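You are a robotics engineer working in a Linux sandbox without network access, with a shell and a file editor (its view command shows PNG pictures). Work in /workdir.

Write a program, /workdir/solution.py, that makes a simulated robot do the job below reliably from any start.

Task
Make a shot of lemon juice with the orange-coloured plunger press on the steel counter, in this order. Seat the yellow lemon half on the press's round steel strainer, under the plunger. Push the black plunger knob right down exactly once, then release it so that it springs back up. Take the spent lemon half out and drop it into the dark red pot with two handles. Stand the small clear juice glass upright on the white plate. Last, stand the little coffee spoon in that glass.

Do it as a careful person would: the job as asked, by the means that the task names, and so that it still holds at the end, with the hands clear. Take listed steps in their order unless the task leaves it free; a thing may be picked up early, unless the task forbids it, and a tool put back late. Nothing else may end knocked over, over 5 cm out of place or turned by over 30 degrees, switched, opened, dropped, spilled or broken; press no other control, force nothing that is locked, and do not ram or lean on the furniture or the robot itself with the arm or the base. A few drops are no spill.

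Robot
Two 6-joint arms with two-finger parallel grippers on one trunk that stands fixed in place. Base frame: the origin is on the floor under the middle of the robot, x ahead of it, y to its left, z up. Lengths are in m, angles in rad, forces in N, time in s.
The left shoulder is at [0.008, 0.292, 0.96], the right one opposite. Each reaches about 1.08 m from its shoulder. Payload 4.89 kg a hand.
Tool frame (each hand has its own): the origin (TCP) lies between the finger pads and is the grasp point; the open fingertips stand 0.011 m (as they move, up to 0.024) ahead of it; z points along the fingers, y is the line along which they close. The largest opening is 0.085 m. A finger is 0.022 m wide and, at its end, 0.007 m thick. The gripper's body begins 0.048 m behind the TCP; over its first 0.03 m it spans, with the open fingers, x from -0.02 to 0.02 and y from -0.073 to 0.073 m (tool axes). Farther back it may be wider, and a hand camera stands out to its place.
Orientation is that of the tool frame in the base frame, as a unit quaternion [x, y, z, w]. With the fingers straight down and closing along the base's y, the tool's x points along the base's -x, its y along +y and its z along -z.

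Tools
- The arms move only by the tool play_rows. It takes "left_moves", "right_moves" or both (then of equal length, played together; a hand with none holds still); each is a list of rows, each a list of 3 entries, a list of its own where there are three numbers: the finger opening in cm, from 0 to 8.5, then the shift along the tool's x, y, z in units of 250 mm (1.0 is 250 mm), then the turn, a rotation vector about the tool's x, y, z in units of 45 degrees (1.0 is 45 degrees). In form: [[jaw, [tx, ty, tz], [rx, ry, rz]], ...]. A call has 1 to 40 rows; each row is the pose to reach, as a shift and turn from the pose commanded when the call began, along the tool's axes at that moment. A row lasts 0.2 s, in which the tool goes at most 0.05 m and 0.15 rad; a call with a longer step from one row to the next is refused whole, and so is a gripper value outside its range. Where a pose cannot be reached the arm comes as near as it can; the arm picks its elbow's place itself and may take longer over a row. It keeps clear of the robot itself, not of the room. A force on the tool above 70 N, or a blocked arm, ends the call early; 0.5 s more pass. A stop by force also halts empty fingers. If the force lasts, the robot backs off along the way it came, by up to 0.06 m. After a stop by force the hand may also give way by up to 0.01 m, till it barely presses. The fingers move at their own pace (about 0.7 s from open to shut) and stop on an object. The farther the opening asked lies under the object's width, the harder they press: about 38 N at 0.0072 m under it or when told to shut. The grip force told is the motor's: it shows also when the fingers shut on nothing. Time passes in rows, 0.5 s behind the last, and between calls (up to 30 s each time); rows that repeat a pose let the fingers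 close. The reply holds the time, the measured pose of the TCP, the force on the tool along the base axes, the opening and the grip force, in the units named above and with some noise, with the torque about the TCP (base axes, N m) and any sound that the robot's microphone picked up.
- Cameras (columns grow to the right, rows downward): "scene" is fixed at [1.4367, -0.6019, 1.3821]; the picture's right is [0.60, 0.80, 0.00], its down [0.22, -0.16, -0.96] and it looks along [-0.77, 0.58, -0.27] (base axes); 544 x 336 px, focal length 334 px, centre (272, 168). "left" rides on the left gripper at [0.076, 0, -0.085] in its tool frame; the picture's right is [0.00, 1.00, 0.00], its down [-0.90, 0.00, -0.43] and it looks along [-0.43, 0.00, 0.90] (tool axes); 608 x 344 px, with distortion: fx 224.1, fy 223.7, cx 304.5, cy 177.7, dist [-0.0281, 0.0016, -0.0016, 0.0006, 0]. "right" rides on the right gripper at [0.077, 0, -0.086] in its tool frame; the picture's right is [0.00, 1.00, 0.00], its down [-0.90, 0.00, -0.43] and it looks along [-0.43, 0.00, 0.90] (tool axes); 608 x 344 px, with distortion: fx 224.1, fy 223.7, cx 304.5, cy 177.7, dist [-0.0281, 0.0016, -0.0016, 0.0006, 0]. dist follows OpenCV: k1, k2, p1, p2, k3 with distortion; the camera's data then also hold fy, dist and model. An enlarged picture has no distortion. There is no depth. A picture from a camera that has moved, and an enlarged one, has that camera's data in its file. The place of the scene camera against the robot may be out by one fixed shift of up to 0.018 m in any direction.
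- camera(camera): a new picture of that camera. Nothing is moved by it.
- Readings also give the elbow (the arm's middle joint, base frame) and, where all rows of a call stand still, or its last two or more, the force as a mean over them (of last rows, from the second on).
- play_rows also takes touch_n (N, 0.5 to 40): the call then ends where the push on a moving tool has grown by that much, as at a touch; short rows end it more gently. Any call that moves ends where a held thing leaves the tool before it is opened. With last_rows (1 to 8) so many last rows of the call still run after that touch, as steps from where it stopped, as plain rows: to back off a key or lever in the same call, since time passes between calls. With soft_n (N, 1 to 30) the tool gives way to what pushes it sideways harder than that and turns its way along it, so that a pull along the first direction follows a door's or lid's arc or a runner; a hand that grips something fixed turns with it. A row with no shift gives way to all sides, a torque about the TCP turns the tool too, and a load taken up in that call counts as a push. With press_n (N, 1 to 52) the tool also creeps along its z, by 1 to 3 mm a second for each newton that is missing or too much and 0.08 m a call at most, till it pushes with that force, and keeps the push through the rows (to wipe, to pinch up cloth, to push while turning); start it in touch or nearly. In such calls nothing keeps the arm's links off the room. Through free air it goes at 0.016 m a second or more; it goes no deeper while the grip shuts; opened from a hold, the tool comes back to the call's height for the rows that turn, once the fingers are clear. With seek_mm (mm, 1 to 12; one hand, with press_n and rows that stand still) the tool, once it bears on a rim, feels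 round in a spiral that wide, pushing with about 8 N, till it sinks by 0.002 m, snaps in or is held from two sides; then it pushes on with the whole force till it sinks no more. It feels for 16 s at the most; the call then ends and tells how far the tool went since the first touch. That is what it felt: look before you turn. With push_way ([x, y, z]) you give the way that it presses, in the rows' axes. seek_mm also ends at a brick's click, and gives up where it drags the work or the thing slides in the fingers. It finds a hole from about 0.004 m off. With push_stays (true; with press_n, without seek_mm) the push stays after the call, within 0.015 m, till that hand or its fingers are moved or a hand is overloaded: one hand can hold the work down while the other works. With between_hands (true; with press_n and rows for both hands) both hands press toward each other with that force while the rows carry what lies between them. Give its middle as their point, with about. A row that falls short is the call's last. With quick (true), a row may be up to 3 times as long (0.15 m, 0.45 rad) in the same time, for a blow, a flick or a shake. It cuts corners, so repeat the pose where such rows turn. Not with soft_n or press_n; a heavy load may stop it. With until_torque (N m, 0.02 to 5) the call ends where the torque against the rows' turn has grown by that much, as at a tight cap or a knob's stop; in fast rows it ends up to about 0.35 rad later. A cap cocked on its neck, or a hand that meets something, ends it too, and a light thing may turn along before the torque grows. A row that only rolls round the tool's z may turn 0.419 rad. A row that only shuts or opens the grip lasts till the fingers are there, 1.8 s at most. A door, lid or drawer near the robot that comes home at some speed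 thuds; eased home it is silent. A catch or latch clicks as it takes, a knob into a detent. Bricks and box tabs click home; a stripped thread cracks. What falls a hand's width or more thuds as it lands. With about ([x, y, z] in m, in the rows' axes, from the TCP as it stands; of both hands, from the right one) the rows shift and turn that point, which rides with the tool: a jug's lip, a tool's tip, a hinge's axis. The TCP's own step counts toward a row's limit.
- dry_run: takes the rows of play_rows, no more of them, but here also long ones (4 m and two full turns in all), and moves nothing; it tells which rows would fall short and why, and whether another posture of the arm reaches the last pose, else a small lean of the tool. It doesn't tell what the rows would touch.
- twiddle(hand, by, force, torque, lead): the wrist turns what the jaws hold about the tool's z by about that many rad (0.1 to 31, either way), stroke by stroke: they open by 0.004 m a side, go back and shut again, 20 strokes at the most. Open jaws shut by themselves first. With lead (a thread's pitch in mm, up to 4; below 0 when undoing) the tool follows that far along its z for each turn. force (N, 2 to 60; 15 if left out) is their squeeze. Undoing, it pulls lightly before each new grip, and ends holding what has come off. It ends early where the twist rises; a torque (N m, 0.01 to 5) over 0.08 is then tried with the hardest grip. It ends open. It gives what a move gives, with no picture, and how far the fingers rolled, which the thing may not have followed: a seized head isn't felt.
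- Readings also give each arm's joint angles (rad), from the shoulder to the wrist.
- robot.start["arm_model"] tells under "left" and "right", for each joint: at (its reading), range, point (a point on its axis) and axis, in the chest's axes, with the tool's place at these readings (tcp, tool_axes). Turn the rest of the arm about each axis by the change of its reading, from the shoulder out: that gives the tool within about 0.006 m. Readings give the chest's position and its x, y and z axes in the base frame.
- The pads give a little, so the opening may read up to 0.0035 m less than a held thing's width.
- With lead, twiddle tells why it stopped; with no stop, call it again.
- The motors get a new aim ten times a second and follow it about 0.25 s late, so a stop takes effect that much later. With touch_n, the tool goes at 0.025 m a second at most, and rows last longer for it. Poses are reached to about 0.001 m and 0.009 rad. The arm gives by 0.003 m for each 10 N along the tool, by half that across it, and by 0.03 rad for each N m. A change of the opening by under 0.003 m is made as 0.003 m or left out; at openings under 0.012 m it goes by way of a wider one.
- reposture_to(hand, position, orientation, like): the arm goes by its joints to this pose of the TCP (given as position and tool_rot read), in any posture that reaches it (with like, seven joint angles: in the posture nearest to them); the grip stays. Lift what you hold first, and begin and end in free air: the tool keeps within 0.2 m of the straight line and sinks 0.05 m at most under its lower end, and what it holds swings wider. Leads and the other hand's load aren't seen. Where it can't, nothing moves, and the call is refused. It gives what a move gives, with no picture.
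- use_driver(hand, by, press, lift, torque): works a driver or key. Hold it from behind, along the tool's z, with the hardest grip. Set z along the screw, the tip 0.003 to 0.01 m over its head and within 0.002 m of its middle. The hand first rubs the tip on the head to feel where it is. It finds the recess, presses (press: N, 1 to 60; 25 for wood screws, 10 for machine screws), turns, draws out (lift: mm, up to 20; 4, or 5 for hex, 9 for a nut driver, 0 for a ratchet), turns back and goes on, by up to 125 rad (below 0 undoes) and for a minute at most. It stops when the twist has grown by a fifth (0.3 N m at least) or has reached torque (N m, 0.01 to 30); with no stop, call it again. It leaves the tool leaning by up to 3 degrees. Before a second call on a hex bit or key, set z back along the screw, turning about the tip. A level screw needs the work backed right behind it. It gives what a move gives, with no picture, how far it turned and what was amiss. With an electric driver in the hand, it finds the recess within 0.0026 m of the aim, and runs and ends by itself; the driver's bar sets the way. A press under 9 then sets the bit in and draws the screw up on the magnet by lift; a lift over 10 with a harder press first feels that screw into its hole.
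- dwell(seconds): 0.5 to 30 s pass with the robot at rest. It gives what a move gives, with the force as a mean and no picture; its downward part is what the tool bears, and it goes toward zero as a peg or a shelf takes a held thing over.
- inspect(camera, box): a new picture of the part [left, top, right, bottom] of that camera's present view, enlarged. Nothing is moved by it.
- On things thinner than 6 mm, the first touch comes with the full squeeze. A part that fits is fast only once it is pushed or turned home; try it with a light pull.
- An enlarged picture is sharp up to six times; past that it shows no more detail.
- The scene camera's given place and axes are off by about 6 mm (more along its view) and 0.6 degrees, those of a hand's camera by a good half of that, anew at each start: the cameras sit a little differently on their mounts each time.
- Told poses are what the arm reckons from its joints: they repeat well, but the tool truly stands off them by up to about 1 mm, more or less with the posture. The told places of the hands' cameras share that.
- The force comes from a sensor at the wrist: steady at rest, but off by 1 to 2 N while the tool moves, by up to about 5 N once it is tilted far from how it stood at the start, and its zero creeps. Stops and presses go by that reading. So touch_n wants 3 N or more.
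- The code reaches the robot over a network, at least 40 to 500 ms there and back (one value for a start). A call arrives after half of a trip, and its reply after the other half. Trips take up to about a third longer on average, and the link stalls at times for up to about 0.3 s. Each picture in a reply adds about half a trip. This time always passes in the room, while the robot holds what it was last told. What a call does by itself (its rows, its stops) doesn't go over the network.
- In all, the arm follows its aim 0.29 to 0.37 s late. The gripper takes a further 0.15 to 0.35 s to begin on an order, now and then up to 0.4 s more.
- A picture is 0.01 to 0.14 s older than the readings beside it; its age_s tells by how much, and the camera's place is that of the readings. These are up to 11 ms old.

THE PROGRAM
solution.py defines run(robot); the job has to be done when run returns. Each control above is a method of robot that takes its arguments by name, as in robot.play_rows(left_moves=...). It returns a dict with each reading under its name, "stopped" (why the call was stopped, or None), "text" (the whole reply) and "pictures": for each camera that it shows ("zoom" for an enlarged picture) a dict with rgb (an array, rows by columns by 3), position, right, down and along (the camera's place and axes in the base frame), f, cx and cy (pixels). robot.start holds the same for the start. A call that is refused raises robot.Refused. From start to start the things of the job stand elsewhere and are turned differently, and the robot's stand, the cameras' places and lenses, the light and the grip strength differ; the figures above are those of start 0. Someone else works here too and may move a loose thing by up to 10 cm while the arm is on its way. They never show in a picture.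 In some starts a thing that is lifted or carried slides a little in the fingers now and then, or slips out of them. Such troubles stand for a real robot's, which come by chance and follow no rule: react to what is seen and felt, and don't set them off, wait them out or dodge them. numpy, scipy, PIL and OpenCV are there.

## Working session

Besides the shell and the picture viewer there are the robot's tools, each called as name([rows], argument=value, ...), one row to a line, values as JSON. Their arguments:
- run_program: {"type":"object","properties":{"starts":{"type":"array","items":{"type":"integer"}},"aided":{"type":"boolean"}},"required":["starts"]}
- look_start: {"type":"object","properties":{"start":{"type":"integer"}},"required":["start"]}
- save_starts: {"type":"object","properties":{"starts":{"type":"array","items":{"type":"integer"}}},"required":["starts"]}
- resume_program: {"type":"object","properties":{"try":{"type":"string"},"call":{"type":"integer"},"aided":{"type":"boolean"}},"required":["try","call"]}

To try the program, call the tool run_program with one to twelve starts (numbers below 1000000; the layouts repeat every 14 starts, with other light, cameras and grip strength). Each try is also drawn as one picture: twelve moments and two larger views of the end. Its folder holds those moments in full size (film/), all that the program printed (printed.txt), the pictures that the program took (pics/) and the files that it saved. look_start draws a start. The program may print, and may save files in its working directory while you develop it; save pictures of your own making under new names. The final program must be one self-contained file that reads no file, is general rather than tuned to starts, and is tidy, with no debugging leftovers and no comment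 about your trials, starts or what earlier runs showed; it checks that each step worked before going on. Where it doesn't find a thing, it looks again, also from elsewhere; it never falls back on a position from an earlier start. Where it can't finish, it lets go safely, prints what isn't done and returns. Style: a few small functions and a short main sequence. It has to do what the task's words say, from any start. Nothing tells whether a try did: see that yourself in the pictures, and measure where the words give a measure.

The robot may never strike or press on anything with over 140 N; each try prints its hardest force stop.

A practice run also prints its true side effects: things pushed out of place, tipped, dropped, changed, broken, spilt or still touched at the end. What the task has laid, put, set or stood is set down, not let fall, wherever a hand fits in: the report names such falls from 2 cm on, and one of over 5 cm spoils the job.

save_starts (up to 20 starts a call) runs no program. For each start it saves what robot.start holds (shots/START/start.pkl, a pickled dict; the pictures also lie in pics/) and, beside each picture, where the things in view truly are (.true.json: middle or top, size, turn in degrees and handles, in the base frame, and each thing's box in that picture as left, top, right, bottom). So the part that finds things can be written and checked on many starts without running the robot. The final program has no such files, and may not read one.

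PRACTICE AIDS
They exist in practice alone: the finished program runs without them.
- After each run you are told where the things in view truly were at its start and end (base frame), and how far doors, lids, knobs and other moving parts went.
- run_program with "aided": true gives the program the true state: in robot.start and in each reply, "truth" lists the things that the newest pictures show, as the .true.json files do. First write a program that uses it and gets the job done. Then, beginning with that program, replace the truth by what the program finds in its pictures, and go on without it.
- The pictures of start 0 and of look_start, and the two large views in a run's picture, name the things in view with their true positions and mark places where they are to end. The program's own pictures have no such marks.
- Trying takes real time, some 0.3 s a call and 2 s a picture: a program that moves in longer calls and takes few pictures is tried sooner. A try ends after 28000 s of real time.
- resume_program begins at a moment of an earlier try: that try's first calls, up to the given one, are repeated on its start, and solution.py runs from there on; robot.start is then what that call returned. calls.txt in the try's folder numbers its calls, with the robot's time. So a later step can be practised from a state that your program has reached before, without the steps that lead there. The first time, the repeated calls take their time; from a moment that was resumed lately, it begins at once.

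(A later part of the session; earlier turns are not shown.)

```bash
cd /workdir && ls -la . dev && cat build.sh check.sh && wc -l dev/p*.py
```

```text
.:
total 112
drwxr-xr-x   8 agent agent  4096 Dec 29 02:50 .
drwxr-xr-x  22 root  root   4096 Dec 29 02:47 ..
drwxr-xr-x   2 agent agent  4096 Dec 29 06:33 __pycache__
-rwxr-xr-x   1 agent agent   286 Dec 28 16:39 build.sh
-rwxr-xr-x   1 agent agent   285 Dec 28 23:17 check.sh
drwxr-xr-x   3 agent agent  4096 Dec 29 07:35 dev
-rw-r--r--   1 agent agent  1989 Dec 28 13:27 meas.py
-rw-r--r--   1 agent agent   325 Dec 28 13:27 mont.py
drwxr-xr-x   2 agent agent  4096 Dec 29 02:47 pics
-rw-r--r--   1 agent agent   402 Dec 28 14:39 pk.py
drwxr-xr-x 113 agent agent  4096 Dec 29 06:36 runs
drwxr-xr-x  16 agent agent  4096 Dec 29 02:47 shots
-rw-r--r--   1 agent agent 56360 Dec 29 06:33 solution.py
drwxr-xr-x   3 agent agent  4096 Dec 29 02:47 start0
-rw-r--r--   1 agent agent   518 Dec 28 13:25 summ.py

dev:
total 300
drwxr-xr-x 3 agent agent  4096 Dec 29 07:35 .
drwxr-xr-x 8 agent agent  4096 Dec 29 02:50 ..
-rw-r--r-- 1 agent agent 14599 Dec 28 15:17 aided.py
-rw-r--r-- 1 agent agent  2704 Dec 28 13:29 base.py
-rw-r--r-- 1 agent agent  2244 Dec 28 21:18 collect.py
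-rw-r--r-- 1 agent agent   619 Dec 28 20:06 crop.py
-rw-r--r-- 1 agent agent  2451 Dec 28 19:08 ds.py
-rw-r--r-- 1 agent agent   591 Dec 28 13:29 e1.py
-rw-r--r-- 1 agent agent   722 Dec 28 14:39 e2.py
-rw-r--r-- 1 agent agent   778 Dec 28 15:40 e3.py
-rw-r--r-- 1 agent agent  1363 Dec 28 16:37 ev.py
-rw-r--r-- 1 agent agent  1917 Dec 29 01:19 exp_lemon.py
-rw-r--r-- 1 agent agent  1644 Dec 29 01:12 exp_lemon2.py
-rw-r--r-- 1 agent agent   873 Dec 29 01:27 exp_lemon3.py
-rw-r--r-- 1 agent agent   751 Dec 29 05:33 exp_spoon.py
-rw-r--r-- 1 agent agent  1723 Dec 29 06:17 exp_spoon2.py
-rw-r--r-- 1 agent agent  4382 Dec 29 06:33 fake.py
-rw-r--r-- 1 agent agent  2787 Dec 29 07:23 fake_slip.py
-rw-r--r-- 1 agent agent  1833 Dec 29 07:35 fake_spoon.py
-rw-r--r-- 1 agent agent  3575 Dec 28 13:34 feas.py
-rw-r--r-- 1 agent agent  2895 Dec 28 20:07 gl1.py
-rw-r--r-- 1 agent agent   596 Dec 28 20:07 gl2.py
-rw-r--r-- 1 agent agent   337 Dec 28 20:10 gl3.py
-rw-r--r-- 1 agent agent   906 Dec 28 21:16 gl4.py
-rw-r--r-- 1 agent agent  1306 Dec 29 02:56 gl5.py
-rw-r--r-- 1 agent agent   626 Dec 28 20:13 ju.py
-rw-r--r-- 1 agent agent  2778 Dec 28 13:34 kin.py
-rw-r--r-- 1 agent agent  1956 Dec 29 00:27 lem.py
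-rw-r--r-- 1 agent agent  1782 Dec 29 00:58 lem2.py
-rw-r--r-- 1 agent agent 10517 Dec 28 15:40 motion.py
drwxr-xr-x 2 agent agent  4096 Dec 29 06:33 old
-rw-r--r-- 1 agent agent 15190 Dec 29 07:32 p1_motion.py
-rw-r--r-- 1 agent agent  2238 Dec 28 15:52 p2_aided.py
-rw-r--r-- 1 agent agent 12997 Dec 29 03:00 p2_see.py
-rw-r--r-- 1 agent agent 23899 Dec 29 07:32 p3_steps.py
-rw-r--r-- 1 agent agent  4890 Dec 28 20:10 p4_dev.py
-rw-r--r-- 1 agent agent   974 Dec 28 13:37 plans_test.py
-rw-r--r-- 1 agent agent  1157 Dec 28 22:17 show.py
-rw-r--r-- 1 agent agent   811 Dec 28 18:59 sp1.py
-rw-r--r-- 1 agent agent  1282 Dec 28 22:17 sp10.py
-rw-r--r-- 1 agent agent   863 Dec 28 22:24 sp11.py
-rw-r--r-- 1 agent agent  2470 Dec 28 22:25 sp12.py
-rw-r--r-- 1 agent agent  2112 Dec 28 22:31 sp13.py
-rw-r--r-- 1 agent agent  4151 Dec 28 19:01 sp2.py
-rw-r--r-- 1 agent agent  1679 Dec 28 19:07 sp3.py
-rw-r--r-- 1 agent agent  3272 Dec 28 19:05 sp4.py
-rw-r--r-- 1 agent agent   822 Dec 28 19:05 sp5.py
-rw-r--r-- 1 agent agent   758 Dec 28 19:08 sp6.py
-rw-r--r-- 1 agent agent  2122 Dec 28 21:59 sp7.py
-rw-r--r-- 1 agent agent  3753 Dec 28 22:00 sp8.py
-rw-r--r-- 1 agent agent  2097 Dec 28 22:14 sp9.py
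-rw-r--r-- 1 agent agent  1942 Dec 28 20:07 st1.py
-rw-r--r-- 1 agent agent   394 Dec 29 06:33 st2.py
-rw-r--r-- 1 agent agent   800 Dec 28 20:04 stats.py
-rw-r--r-- 1 agent agent  1953 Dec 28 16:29 t_cal.py
-rw-r--r-- 1 agent agent  1119 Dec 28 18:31 x1.py
#!/bin/bash
# build.sh final | dev | hybrid
cd /workdir
cat dev/p1_motion.py dev/p2_see.py dev/p3_steps.py > solution.py
[ "$1" != final ] && cat dev/p4_dev.py >> solution.py
[ "$1" = hybrid ] && echo "HYBRID = True" >> solution.py
python -m py_compile solution.py && wc -l solution.py
#!/bin/bash
cd /workdir
(python dev/fake.py 0 1 2 3 4 5 6 > /tmp/f1 2>&1 & python dev/fake.py 7 8 9 10 11 12 13 > /tmp/f2 2>&1; wait)
cat /tmp/f1 /tmp/f2 | grep -E "Not done|: |Error|!!!" | cut -c1-300
echo "clean: $(cat /tmp/f1 /tmp/f2 | grep -c -v -E 'Not done|: |Error|!!!') of 14"
  300 dev/p1_motion.py
   64 dev/p2_aided.py
  245 dev/p2_see.py
  517 dev/p3_steps.py
  106 dev/p4_dev.py
   21 dev/plans_test.py
 1253 total
```

```bash
cd /workdir && cat dev/p1_motion.py
```

```text
"""Make a shot of lemon juice with the plunger press and serve it on the plate with a spoon."""
from contextlib import suppress
from itertools import product, takewhile

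import cv2
import numpy as np
from scipy import ndimage
from scipy.spatial.transform import Rotation as Rot

UP = np.array([0.0, 0.0, 1.0])
AHEAD = np.array([1.0, 0.0, 0.0])
DEG = np.pi / 180

# Heights and sizes of the things, in metres.
COUNTER, FRONT_EDGE = 0.88, 0.245                                          # the edge from the press's middle
BASE_TOP, BASE_R, POST = COUNTER + 0.012, 0.087, 0.0965 * AHEAD
GRATE, STRAINER_R = COUNTER + 0.154, 0.058
KNOB_TOP, STROKE = COUNTER + 0.415, 0.077                                  # the stroke that presses the lemon flat
PLATE_FLOOR, PLATE_RIM, PLATE_R = COUNTER + 0.009, COUNTER + 0.028, 0.107
POT_RIM, POT_R = COUNTER + 0.12, 0.1
LEMON_R, LEMON_H, SPENT_LEMON_H = 0.029, 0.027, 0.018
GLASS_FOOT_R, GLASS_R, GLASS_TAPER, GLASS_FLOOR = 0.027, 0.033, 0.06, 0.011
SPOON_END, SPOON_MIDDLE, SPOON_TIP = -0.0995, -0.04, 0.0195                # from the middle of the bowl
SPOON_SHAPE = np.array([[-99.5, -95.5, -36, -21, -18, -12, -3, 10, 19.5],  # places along the spoon
                        [2, 5.5, 2.2, 2.2, 5.5, 10.5, 12.7, 9.5, 1],       # half the width
                        [2, 2, 10, 6, 6.5, 7, 8, 9, 10]]) / 1000           # height as it lies

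# The right arm; the left one is its mirror image.
SHOULDER = np.array([0.06, -0.42, 0.96])
UPPER_ARM, FOREARM, WRIST_OFFSET, WRIST_LINK, HAND = 0.425, 0.392, 0.134, 0.1, 0.242
JOINT_LOW = np.array([-2.9, -1.6, 0.25, -1.1, 0.3, -3.02])
JOINT_HIGH = np.array([2.9, 1.9, 2.7, 4.7, 2.47, 3.02])
OPEN = 0.085
EYE = np.array([0.077, 0, -0.0866])
EYE_AXES = np.array([[0, 1, 0], [-0.9025, 0, -0.4307], [-0.4307, 0, 0.9025]])
FRAME, FOCAL, FINGERS_BOX = np.array([608, 344]), 224, [124, 140, 484, 344]
AZIMUTHS = np.arange(-70, 71, 10) * DEG


class Trouble(Exception):
    """A step did not work."""


# ---------------------------------------------------------------- geometry

def heading(angle):
    return np.stack([np.cos(angle), np.sin(angle), 0 * angle], axis=-1)


def bearing(vector):
    return np.arctan2(vector[1], vector[0])


def at(point, z):
    return np.array([point[0], point[1], z])


def apart(a, b):
    return np.hypot(a[0] - b[0], a[1] - b[1])


def grid(*ranges):
    return np.array(list(product(*[np.linspace(*r) for r in ranges])))


def aim(azimuth, pitch, camera=1):
    """Tool axes for fingers that close level; the camera is above them (1) or below (-1)."""
    z = heading(azimuth) * np.cos(pitch) - UP * np.sin(pitch)
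    x = camera * (heading(azimuth) * np.sin(pitch) + UP * np.cos(pitch))
    return np.column_stack([x, np.cross(z, x), z])


def moved(pose, by):
    return pose[0] + by, pose[1]


def route(poses, step, turn):
    """Closely spaced poses along the straight ways between the given ones, without the first."""
    way = []
    for (p0, R0), (p1, R1) in zip(poses, poses[1:]):
        spin = Rot.from_matrix(R0.T @ R1).as_rotvec()
        n = int(np.ceil(max(1, np.linalg.norm(p1 - p0) / step, np.linalg.norm(spin) / turn)))
        way += [(p0 + (p1 - p0) * t, R0 @ Rot.from_rotvec(spin * t).as_matrix()) for t in np.arange(1, n + 1) / n]
    return way


def tip_reach(opening):
    """How far the fingertips stand ahead of the TCP."""
    return 0.011 + 0.013 * np.sqrt(max(0.0, 1 - (opening / OPEN) ** 2))


# ---------------------------------------------------------------- one arm

class Arm:
    """An arm and its camera. Its wrist hangs under the hand or, flipped, stands over it."""

    def __init__(self, robot, side):
        self.robot, self.side, self.jaw = robot, side, OPEN
        self.mirror = np.array([1, 1 if side == 'right' else -1, 1])
        self.eye_shift, self.eye_turn, self.eye_trust = np.zeros(3), np.eye(3), 0.0
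        self.carried = []
        self.read(robot.start)

    def read(self, reply):
        self.p = np.array(reply[self.side + '_position'])
        self.R = Rot.from_quat(reply[self.side + '_tool_rot']).as_matrix()
        self.q = np.delete(reply[self.side + '_joint angles'], 2)
        self.flipped = bool(self.q[4] < 0)
        self.force = np.array(reply[self.side + '_contact_force'])
        self.width, self.squeeze = reply[self.side + '_gripper_width'], reply[self.side + '_grasp_force']
        return reply

    def forward(self, q):
        """The tool's place and axes, and points along the forearm and wrist."""
        out, inward = heading(q[0]), heading(q[0] + np.pi / 2)
        elbow = SHOULDER + UPPER_ARM * (np.sin(q[1]) * out + np.cos(q[1]) * UP)
        end = elbow + FOREARM * (np.sin(q[1] + q[2]) * out + np.cos(q[1] + q[2]) * UP)
        slope = q[3] - q[1] - q[2]
        link = np.cos(slope) * out + np.sin(slope) * UP
        z = np.sin(q[4]) * np.cross(inward, link) + np.cos(q[4]) * inward
        x = -link * np.cos(q[5]) - np.cross(z, link) * np.sin(q[5])
        wrist = end + WRIST_OFFSET * inward
        bones = np.vstack([np.linspace(elbow, end, 8), np.linspace(end - 0.02 * inward, wrist, 4),
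                           np.linspace(wrist - 0.025 * link, wrist + WRIST_LINK * link, 4)]) * self.mirror
        x, z = x * self.mirror, z * self.mirror
        return bones[-1] + HAND * z, np.column_stack([x, np.cross(z, x), z]), bones

    def inverse(self, pose, flipped):
        """Joint angles for a pose with the elbow up, or None."""
        x, z = pose[1][:, 0] * self.mirror, pose[1][:, 2] * self.mirror
        centre = pose[0] * self.mirror - HAND * z - SHOULDER
        swing = bearing(centre) - np.arcsin(min(1, WRIST_OFFSET / np.hypot(*centre[:2])))
        out = heading(swing)
        slope = np.arctan2(z @ out, -z[2]) - np.pi * flipped
        link = np.cos(slope) * out + np.sin(slope) * UP
        far, high = (centre - WRIST_LINK * link) @ out, centre[2] - WRIST_LINK * link[2]
        stretch = (far ** 2 + high ** 2 - UPPER_ARM ** 2 - FOREARM ** 2) / (2 * UPPER_ARM * FOREARM)
        bend = np.arccos(np.clip(stretch, -1, 1))
        lean = np.arctan2(far, high) - np.arctan2(FOREARM * np.sin(bend), UPPER_ARM + FOREARM * np.cos(bend))
        q = np.array([swing, lean, bend, slope + lean + bend, np.arccos(z @ heading(swing + np.pi / 2)),
                      np.arctan2(-x @ np.cross(z, link), -x @ link)])
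        return q * [1, 1, 1, 1, 1 - 2 * flipped, 1] if np.all((q > JOINT_LOW) & (q < JOINT_HIGH)) else None

    def swing(self, *stations):
        """Poses along the way by the joints through the given joint angles."""
        signs = np.array([1, 1, 1, 1, 1 - 2 * self.flipped, 1])
        poses, stations = [(self.p, self.R)], [signs * np.clip(signs * self.q, JOINT_LOW + 0.01, JOINT_HIGH - 0.01), *stations]
        for a, b in zip(stations, stations[1:]):
            n = int(np.ceil(max(1, np.linalg.norm((b - a)[:3]) / 0.04, np.linalg.norm(b - a) / 0.11)))
            poses += [self.forward(q)[:2] for q in np.linspace(a, b, n + 1)[1:]]
        return route(poses, 0.048, 0.145)

    def rows(self, poses, **options):
        moves = [[float(100 * self.jaw), (self.R.T @ (p - self.p) / 0.25).tolist(),
                  (Rot.from_matrix(self.R.T @ R).as_rotvec() / (45 * DEG)).tolist()] for p, R in poses]
        reply = self.read(self.robot.play_rows(**{self.side + '_moves': moves}, **options))
        reached = np.argmin([np.linalg.norm(p - self.p) for p, _ in poses])
        self.carried = self.carried + poses[:reached + 1] if self.holds() else []
        return reply

    def play(self, poses, **options):
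        """Run through closely spaced poses; tells whether a touch ended the move."""
        for first in range(0, len(poses), 22):
            reply = self.rows(poses[first:first + 22], **options)
            if reply['stopped'] and 'as much as was asked' in reply['stopped']:
                return True
            if reply['stopped']:
                raise Trouble(reply['stopped'].split(';')[0])
            if 'out of reach' in reply['text'] and np.linalg.norm(self.p - poses[first:first + 22][-1][0]) > 0.008:
                raise Trouble('a pose is out of reach')
        return False

    def go(self, *poses, step=0.035, **options):
        return self.play(route([(self.p, self.R), *poses], step, 0.13), **options)

    def shift(self, by, **options):
        return self.go((self.p + by, self.R), **options)

    def creep(self, *poses, slack=0.0, step=0.005):
        """Go slowly where nothing should be met, or only within slack of the end."""
        if self.go(*poses, step=step, touch_n=6) and np.linalg.norm(self.p - poses[-1][0]) > slack:
            raise Trouble('something is in the way')

    def grip(self, jaw):
        self.jaw = jaw
        self.rows([(self.p, self.R)] * 4)

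    def holds(self, narrowest=0.002):
        return self.squeeze > 4 and self.width > narrowest

    def prepare(self, jaw):
        """Set the opening for the next move, unless something is held."""
        self.jaw = self.jaw if self.holds() else jaw

    def rest(self, flipped, azimuth=None):
        """The parking pose in front of the counter, with the camera on it."""
        if flipped:
            return np.array([0.5, -0.35, 1.3]) * self.mirror, aim(15 * DEG * self.mirror[1], 20 * DEG)
        return np.array([0.47, -0.4, 1.3]) * self.mirror, aim(azimuth or 20 * DEG * self.mirror[1], 56 * DEG, -1)

    def is_parked(self):
        return np.linalg.norm(self.p - self.rest(self.flipped)[0]) < 0.01

    def flip(self):
        """Change the wrist's posture between the two parking poses."""
        self.go(self.rest(self.flipped))
        p, R = self.rest(not self.flipped)
        self.read(self.robot.reposture_to(hand=self.side, position=p.tolist(), orientation=Rot.from_matrix(R).as_quat().tolist(),
                                          like=np.insert(self.inverse((p, R), not self.flipped), 2, 0).tolist()))

    def zoom(self, box):
        return self.robot.inspect(camera=self.side, box=np.ravel(box).astype(int).tolist())['pictures']['zoom']

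    def picture(self, spot, reach=0.13):
        """A picture of what stands round the spot, enlarged if that is far away; a parked hand first turns toward it."""
        toward = np.clip(bearing(spot[:3] - self.p), -50 * DEG, 50 * DEG)
        if self.is_parked() and not self.flipped and abs(toward - bearing(self.R[:, 2])) > 10 * DEG:
            self.go(self.rest(False, toward))
        *across, depth = EYE_AXES @ (self.R.T @ (spot[:3] + 0.04 * UP - self.p) - EYE)
        half = FRAME * np.clip(FOCAL * 1.3 * max(reach, 0.13) / max(depth, 0.01) / FRAME[1], 0.1, 0.5)
        middle = np.clip(FRAME / 2 + FOCAL * np.array(across) / max(depth, 0.01), half, FRAME - half)
        return Picture(self.zoom([middle - half, middle + half]), self.eye_turn @ (EYE + self.eye_shift), EYE_AXES @ self.eye_turn.T)

    def calibrate(self):
        """Learn from the open fingers where the camera sits; the clearest picture counts."""
        if self.width > OPEN - 0.001:
            trust, shift = camera_shift(Picture(self.zoom(FINGERS_BOX), EYE, EYE_AXES))
            if trust > self.eye_trust:
                self.eye_trust, self.eye_shift = trust, shift

    def align(self, seen, known):
        """Learn how the camera is turned from a far place that it saw beside where that is known to be."""
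        turn, _ = Rot.align_vectors(self.R.T @ (known - self.p), self.R.T @ (seen - self.p))
        self.eye_turn = turn.as_matrix() @ self.eye_turn


# ---------------------------------------------------------------- keeping clear

def hand_outline(opening):
    """Points on the fingers, the gripper's body, its connector box and the camera, in the tool frame."""
    tip, half = tip_reach(opening), opening / 2
    finger = np.vstack([grid((-0.011, 0.011, 2), (half, half + 0.008, 2), (tip, tip - 0.038, 4)),
                        grid((-0.015, 0.015, 2), (half, half + 0.032, 3), (tip - 0.05, tip - 0.05, 1))])
    body = grid((-0.02, 0.02, 2), (-0.073, 0.073, 9), (-0.048, -0.095, 4))
    barrel = [0.0385 * heading(a) + z * UP for a in np.arange(16) * np.pi / 8 for z in (-0.106, -0.13, -0.16, -0.2)]
    box = grid((-0.055, -0.037, 2), (-0.018, 0.018, 2), (-0.084, -0.122, 3))
    camera = [(x, y, z) for y in (-0.015, 0, 0.015) for x, z in (
        (0.1, -0.108), (0.076, -0.119), (0.066, -0.097), (0.079, -0.091), (0.092, -0.085), (0.05, -0.111))]
    return np.vstack([finger, finger * [1, -1, 1], body, barrel, box, camera])


WHOLE_HAND = hand_outline(OPEN)
WITHOUT_FINGERS = WHOLE_HAND[WHOLE_HAND[:, 2] < -0.045]


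def distance(points, places):
    """How far each point is from the counter and from what stands on or over it."""
    x, y, z = (points - COUNTER * UP).T
    if 'press' not in places:
        return z

    def radius(centre):
        return np.hypot(x - centre[0], y - centre[1])

    def corner(a, b):
        return np.hypot(np.maximum(a, 0), np.maximum(b, 0)) + np.minimum(np.maximum(a, b), 0)

    def cylinder(centre, r, bottom, top):
        return corner(radius(centre) - r, np.maximum(z - top, bottom - z))

    press = places['press']
    counter = corner(press[0] - FRONT_EDGE - x, z - 0.035 * (y < press[1] - 0.56))
    shelf = corner(press[0] - 0.02 - x, np.maximum(0.53 - z, press[1] + 0.18 - y))
    pumps = corner(press[0] + 0.17 - x, np.maximum(z - 0.3, y - press[1] + 0.15))
    funnel = np.maximum(cylinder(press, STRAINER_R, 0.118, 0.16), 0.574 * (radius(press) - 0.007) - 0.819 * (z - 0.118))
    cup = np.maximum(cylinder(press, 0.043, 0.245, 0.272), 0.7 * (radius(press) - 0.043 + z - 0.252))
    gaps = [counter, shelf, pumps, funnel, cup, cylinder(press, BASE_R, -1, 0.017), cylinder(press + POST, 0.015, -1, 0.305),
            cylinder(press, 0.02, 0.27, 0.305), cylinder(press, 0.008, 0.27, 0.4), cylinder(press, 0.03, 0.395, 0.415)]
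    if 'pot' in places:
        gaps += [corner(np.abs(radius(places['pot']) - POT_R + 0.003) - 0.003, z - 0.12),
                 corner(np.abs(radius(places['pot']) - 0.122) - 0.023, np.abs(z - 0.083) - 0.013)]
    for name, r, top in (('plate', 0.11, 0.028), ('lemon', LEMON_R, 0.036), ('glass', GLASS_R, 0.112)):
        if name in places:
            gaps.append(cylinder(places[name], r, -1, top))
    return np.min(gaps, axis=0)


def risk(arm, flipped, poses, places, outline, overlap=0.005):
    """Grows as the hand or the arm comes near things along the poses; endless where it runs into them or cannot follow."""
    angles = [arm.inverse(pose, flipped) for pose in poses]
    if any(q is None for q in angles) or np.abs(np.diff(angles, axis=0)).max(initial=0) > 2:
        return np.inf
    hand = distance(np.vstack([p + outline @ R.T for p, R in poses]), places).reshape(len(poses), -1).min(axis=1)
    links = distance(np.vstack([arm.forward(q)[2] for q in angles]), places).reshape(len(poses), -1).min(axis=1) - 0.055
    return np.inf if min(hand.min(), links.min()) < -overlap else np.sum(np.exp(-hand / 0.007) + np.exp(-links / 0.012))


def drawn_in(q):
    """The same heading and hand, with the arm folded back from the counter."""
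    return np.array([q[0], -0.15, 1.95, max(JOINT_LOW[3], q[3] - q[1] - q[2] + 1.8), q[4], q[5]])
```

```bash
cd /workdir && cat dev/p2_see.py
```

```text
# ---------------------------------------------------------------- pictures

AROUND = heading(np.arange(48) * np.pi / 24)


class Picture:
    """A white-balanced picture from a hand's camera, whose mount in the tool frame is given."""

    def __init__(self, data, eye, eye_axes):
        self.R = np.column_stack([data['right'], data['down'], data['along']]) @ EYE_AXES
        self.p = data['position'] - self.R @ EYE
        self.eye, self.axes = self.p + self.R @ eye, eye_axes @ self.R.T
        self.f, self.centre = data['f'], complex(data['cx'] - 0.5, data['cy'] - 0.5)
        rgb = data['rgb'].astype(np.float32)
        low, high = rgb.min(axis=2), rgb.max(axis=2)
        grey = np.median(rgb[(low > 0.55 * high) & (high < 235)], axis=0)
        self.light = np.log(rgb.mean(axis=2) + 10)
        self.rgb = cv2.GaussianBlur(rgb * grey.mean() / grey, (0, 0), 0.8)
        self.hue, self.saturation, _ = cv2.split(cv2.cvtColor(self.rgb, cv2.COLOR_RGB2HSV))

    def pixels(self, points):
        """Where points appear, as column + i row."""
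        right, down, depth = np.moveaxis((points - self.eye) @ self.axes.T, -1, 0)
        return self.centre + self.f * (right + 1j * down) / np.maximum(depth, 0.01)

    def pixel_size(self, point):
        return np.linalg.norm(point - self.eye) / self.f

    def sample(self, image, points):
        pixels = self.pixels(points)
        return ndimage.map_coordinates(image, [pixels.imag, pixels.real], order=1, cval=np.nan)

    def tint(self, hue, spread):
        off = (self.hue - hue + 180) % 360 - 180
        return np.exp(-(off / spread) ** 4) * ramp(self.saturation, 0.22, 0.5)

    def outline(self, profile, places, margin):
        """Points just inside and just outside the outline of a round thing (radii and heights) at each place."""
        r, z = np.array(profile).T
        away = (places - self.eye)[:, None]
        ring = np.argmax(((away * AROUND).sum(axis=2, keepdims=True) + r) / (-away[..., 2:] - z), axis=2)
        return [places[:, None] + (r[ring, None] + out) * AROUND + z[ring, None] * UP for out in (-margin, margin)]

    def along_lines(self, edges, lines):
        """How well the edges follow each piece of the given lines, from -1 to 1."""
        unturn = np.exp(-2j * np.angle(np.diff(self.pixels(lines), axis=-1)))
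        return np.nan_to_num(-np.real(self.sample(edges, (lines[..., 1:, :] + lines[..., :-1, :]) / 2) * unturn))


def ramp(values, low, high):
    return np.nan_to_num(np.clip((values - low) / (high - low), 0, 1))


def edge_map(image, blur, contrast):
    """Twice the direction of the slope at each pixel, as a complex number that nears size 1 at a clear edge."""
    slope = blur * (ndimage.gaussian_filter(image, blur, order=(0, 1)) + 1j * ndimage.gaussian_filter(image, blur, order=(1, 0)))
    faint = contrast + 2 * np.percentile(np.abs(slope), 30)
    return ndimage.gaussian_filter(slope ** 2, blur) / (ndimage.gaussian_filter(np.abs(slope) ** 2, blur) + faint ** 2)


def camera_shift(picture):
    """How clearly the edges of the open fingers show, and how far they put the camera from its told place."""
    pad = np.array([[(11, 50, 8), (11, 50, -25)], [(11, 44, 8), (11, 44, -25)], [(8, 43, 10.5), (-6, 43, 10.5)],
                    [(-11, 43, 5), (-11, 43, -25)], [(11, 45, 10.5), (11, 49, 10.5)], [(11, 45, -27), (11, 49, -27)]]) / 1000
    lines = np.linspace(*np.vstack([pad, pad * [1, -1, 1]]).swapaxes(0, 1), 6, axis=1)
    shift = np.zeros(3)
    for step, count in ((0.0015, 9), (0.0005, 6), (0.00015, 4)):
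        edges = edge_map(picture.light, max(0.8, 0.6 * step / picture.pixel_size(picture.p)), 0.1)
        shifts = shift + grid(*[(-step * count, step * count, 2 * count + 1)] * 3)
        seen = picture.p + (lines - shifts[:, None, None]) @ picture.R.T
        scores = np.maximum(picture.along_lines(edges, seen), 0).mean(axis=(1, 2))
        shift = shifts[np.argmax(scores)]
    return scores.max(), shift


# ---------------------------------------------------------------- finding things
# A finder searches round a spot and gives a score, over 1 for a good match, and the place of the thing's foot.

def ground(points, places):
    """The points, brought down on the counter, the plate or the press's base."""
    z = np.full(points.shape[:-1], COUNTER)
    for name, radii, heights in (('plate', (0.07, PLATE_R), (PLATE_FLOOR, PLATE_RIM)), ('press', (0, BASE_R), (BASE_TOP, BASE_TOP))):
        if name in places:
            z = np.maximum(z, np.interp(np.linalg.norm((points - places[name])[..., :2], axis=-1), radii, heights, right=0))
    return np.concatenate([points[..., :2], z[..., None]], axis=-1)


def scan(rate, spot, reach, first_step, places=None):
    """The best rated place within reach of a spot, at its height or else on the ground, in ever finer steps."""
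    for step in (first_step, 0.002, 0.0007):
        span = (-reach, reach, int(2 * reach / step) + 1)
        spots = spot + grid(span, span, (0, 0, 1))
        spots = spots if places is None else ground(spots, places)
        scores = rate(spots, step)
        spot, reach = spots[np.argmax(scores)], 2 * step
    return scores.max(), spot


def round_thing(picture, image, profile, compare, least_margin=0.002):
    """Rates places by comparing the image just inside and outside a round thing's outline."""
    def rate(spots, step):
        margin = max(least_margin, step, 2.5 * picture.pixel_size(spots.mean(axis=0)))
        return compare(*[picture.sample(image, points) for points in picture.outline(profile, spots, margin)]).mean(axis=1)
    return rate


def stands_out(inside, outside):
    return ramp(inside - outside, 0, 1)


def find_press(picture, spot, reach, places):
    orange = picture.tint(27, 12)
    score, base = scan(round_thing(picture, orange, [(BASE_R, -0.006), (BASE_R - 0.005, 0)], stands_out), at(spot, BASE_TOP), reach, 0.006)
    post = np.nan_to_num(picture.sample(picture.tint(24, 14), np.linspace(base + POST, base + POST + 0.09 * UP)))
    return score * (0.5 + 0.5 * post.mean()) / 0.36, base


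def find_plate(picture, spot, reach, places):
    def brighter(inside, outside):
        return ramp(inside - outside, 0, 0.35) * ramp(inside, 4.5, 5.0)

    white = picture.light - 2 * np.maximum(picture.saturation - 0.2, 0)
    score, place = scan(round_thing(picture, white, [(PLATE_R, PLATE_RIM - COUNTER)], brighter, 0.005), at(spot, COUNTER), reach, 0.006)
    return score / 0.5, place


def find_pot(picture, spot, reach, places):
    def bluer(inside, outside):
        return ramp(inside - outside, 0, 0.12) * ramp(inside, 0, 0.05)

    red, _, blue = cv2.split(picture.rgb)
    rate = round_thing(picture, (blue - red) / (blue + red + 20), [(POT_R - 0.005, POT_RIM - COUNTER)], bluer, 0.007)
    score, place = scan(rate, at(spot, COUNTER), reach, 0.006)
    return score / 0.4, place


def find_lemon(picture, spot, reach, places):
    finds = []
    for height in (LEMON_H, SPENT_LEMON_H):
        dome = [(LEMON_R * np.cos(a), height * np.sin(a)) for a in np.linspace(0, 1.4, 8)]
        rate = round_thing(picture, picture.tint(52, 15), dome, stands_out)
        finds.append(scan(rate, spot, reach, 0.005, places))
        if apart(spot, places['press']) < reach + STRAINER_R:
            finds.append(scan(rate, at(places['press'], GRATE), 0.03, 0.005))
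    score, place = max(finds, key=lambda find: find[0])
    return score / 0.35, place


def find_glass(picture, spot, reach, places):
    """The clear glass shows only as thin lines along its sides and foot, so far from the spot it has to show more clearly."""
    edges = edge_map(picture.light, max(0.9, 0.0006 / picture.pixel_size(spot)), 0.002)
    heights = np.linspace(0.004, 0.09, 16)[:, None]

    def rate(spots, step):
        toward = (picture.eye - spots).T
        flank = np.arccos(np.minimum(1, (GLASS_FOOT_R + GLASS_TAPER * toward[2]) / np.hypot(*toward[:2])))
        flanks = heading(bearing(toward)[:, None] + flank[:, None] * [-1, 1])[:, :, None]
        front = heading(bearing(toward)[:, None] + flank[:, None] * np.linspace(-1, 1, 13))

        def sides(out):
            return picture.along_lines(edges, spots[:, None, None] + flanks * (GLASS_FOOT_R + GLASS_TAPER * heights + out) + heights * UP)

        def foot(out, up):
            return picture.along_lines(edges, spots[:, None] + front * (GLASS_FOOT_R + out) + up * UP).mean(axis=1)

        walls = ((sides(0) + sides(-0.0025)) / 2 - 0.8 * np.maximum(sides(0.004), 0)).mean(axis=2)
        unfit = (flank < 50 * DEG) | (spots[:, 0] < places['press'][0] - FRONT_EDGE) | (apart(spots.T, places['press'] + POST) < 0.055)
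        doubt = 0.2 * ramp(apart(spots.T, spot), 0.05, 0.07) + unfit
        return (walls.min(axis=1) + walls.mean(axis=1)) / 2 + 0.2 * (foot(-0.001, 0.001) + foot(-0.004, 0.005) - foot(0.005, 0)) - doubt

    score, place = scan(rate, spot, reach, 0.002, places)
    return score / 0.3, place


def spoon_sides(poses, out=0.0, ends=(SPOON_END, SPOON_TIP)):
    """The two sides of a lying spoon, or lines so far outside them, for each place of its bowl and heading."""
    along = np.linspace(*ends, 31)
    width, height = [np.interp(along, SPOON_SHAPE[0], values) for values in SPOON_SHAPE[1:]]
    flat = (along + [[1j], [-1j]] * (width + out)) * np.exp(1j * poses[:, 3, None, None])
    return poses[:, None, None, :3] + np.stack([flat.real, flat.imag, height + 0 * flat.real], axis=-1)


def find_spoon(picture, spot, reach, places):
    """The bowl glitters, the outline shows faintly, and the steel is calm and alike all round. The place ends with the heading."""
    edges, bold = [edge_map(picture.light, max(0.8, 0.0007 / picture.pixel_size(spot)), contrast) for contrast in (0.01, 0.05)]
    busy = np.abs(bold)

    def values(image, points):
        return np.nan_to_num(picture.sample(image, points))

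    def rings(image, centres, *radii):
        return values(image, centres[:, None, :3] + 0.007 * UP + np.vstack([r * AROUND[::2] for r in radii]))

    def glitter(centres):
        inner, light = [rings(image, centres, 0.003, 0.006, 0.009) for image in (bold, picture.light)]
        return np.abs(inner).mean(axis=1) - np.abs(inner.mean(axis=1)) + 0.8 * ramp(light.max(axis=1), 5, 5.5)

    def rate(poses):
        handle, _, rim = [part.mean(axis=2) for part in np.split(picture.along_lines(edges, spoon_sides(poses)), [12, 20], axis=2)]
        beside, behind = spoon_sides(poses, 0.008), spoon_sides(poses, 0, (SPOON_END - 0.03, SPOON_END - 0.008))
        unlike = ramp(np.abs(np.diff(values(picture.light, beside), axis=1)), 0.1, 0.6)
        clutter = 0.8 * values(busy, beside) + 0.5 * values(busy, behind) + 0.6 * unlike
        return rim.min(axis=1) + 0.5 * handle.mean(axis=1) + 0.7 * glitter(poses) - clutter.mean(axis=(1, 2))

    def match(bowl):
        pose = np.r_[bowl, 0]
        for far, steps, turn, turns, kept in ((0.016, 11, np.pi, 91, 400), (0.003, 7, 0.07, 9, 40), (0.0009, 7, 0.012, 5, 1)):
            poses = pose + grid((-far, far, steps), (-far, far, steps), (0, 0, 1), (-turn, turn, turns))
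            fits = picture.along_lines(edges, spoon_sides(poses)).mean(axis=(1, 2))
            best = np.argsort(fits)[-kept:]
            pose = poses[best[np.argmax(fits[best] + rate(poses[best]))]]
        return rate(pose[None])[0], pose

    span = (-reach, reach, int(reach / 0.002))
    spots = ground(spot + grid(span, span, (0, 0, 1)), places)
    alone = (0.4 * glitter(spots) + 0.6 * rings(busy, spots, 0.005, 0.01).mean(axis=1) - rings(busy, spots, 0.032).mean(axis=1)
             - 2 * np.maximum(rings(picture.saturation, spots, 0.01).mean(axis=1) - 0.15, 0))
    finds = []
    for _ in range(10):
        score, pose = match(spots[alone.argmax()])
        finds.append(((score + 0.7 * alone.max()) / 1.45, pose))
        alone[np.linalg.norm(spots - spots[alone.argmax()], axis=1) < 0.025] = -1
    return max(finds, key=lambda find: find[0])


FINDERS = dict(press=find_press, plate=find_plate, pot=find_pot, lemon=find_lemon, glass=find_glass, spoon=find_spoon)


def has_juice(picture, glass):
    """Juice is a yellower disc than the base round the glass."""
    hue = (picture.hue + 180) % 360
    inside, beside = [picture.sample(hue, glass + r * AROUND + z * UP) for r, z in ((0.012, 0.016), (0.045, 0))]
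    return np.nanmedian(inside) - np.nanmedian(beside) > 2


def handle_shows(picture, glass):
    """How clearly a line, from 0 to 1, runs up between the glass's sides."""
    edges = edge_map(picture.light, max(0.9, 0.001 / picture.pixel_size(glass)), 0.03)
    across = heading(bearing(glass - picture.eye) + np.pi / 2)
    low, high = grid((-0.015, 0.015, 31), (-0.04, 0.04, 61)).T[..., None]
    lines = np.linspace(glass + low * across + 0.035 * UP, glass + high * across + 0.1 * UP, 16, axis=1)
    inside = np.abs((lines[:, 1:] - glass) @ across) < 0.021
    return np.max((picture.along_lines(edges, lines) * inside).sum(axis=1) / np.maximum(inside.sum(axis=1), 10))
```

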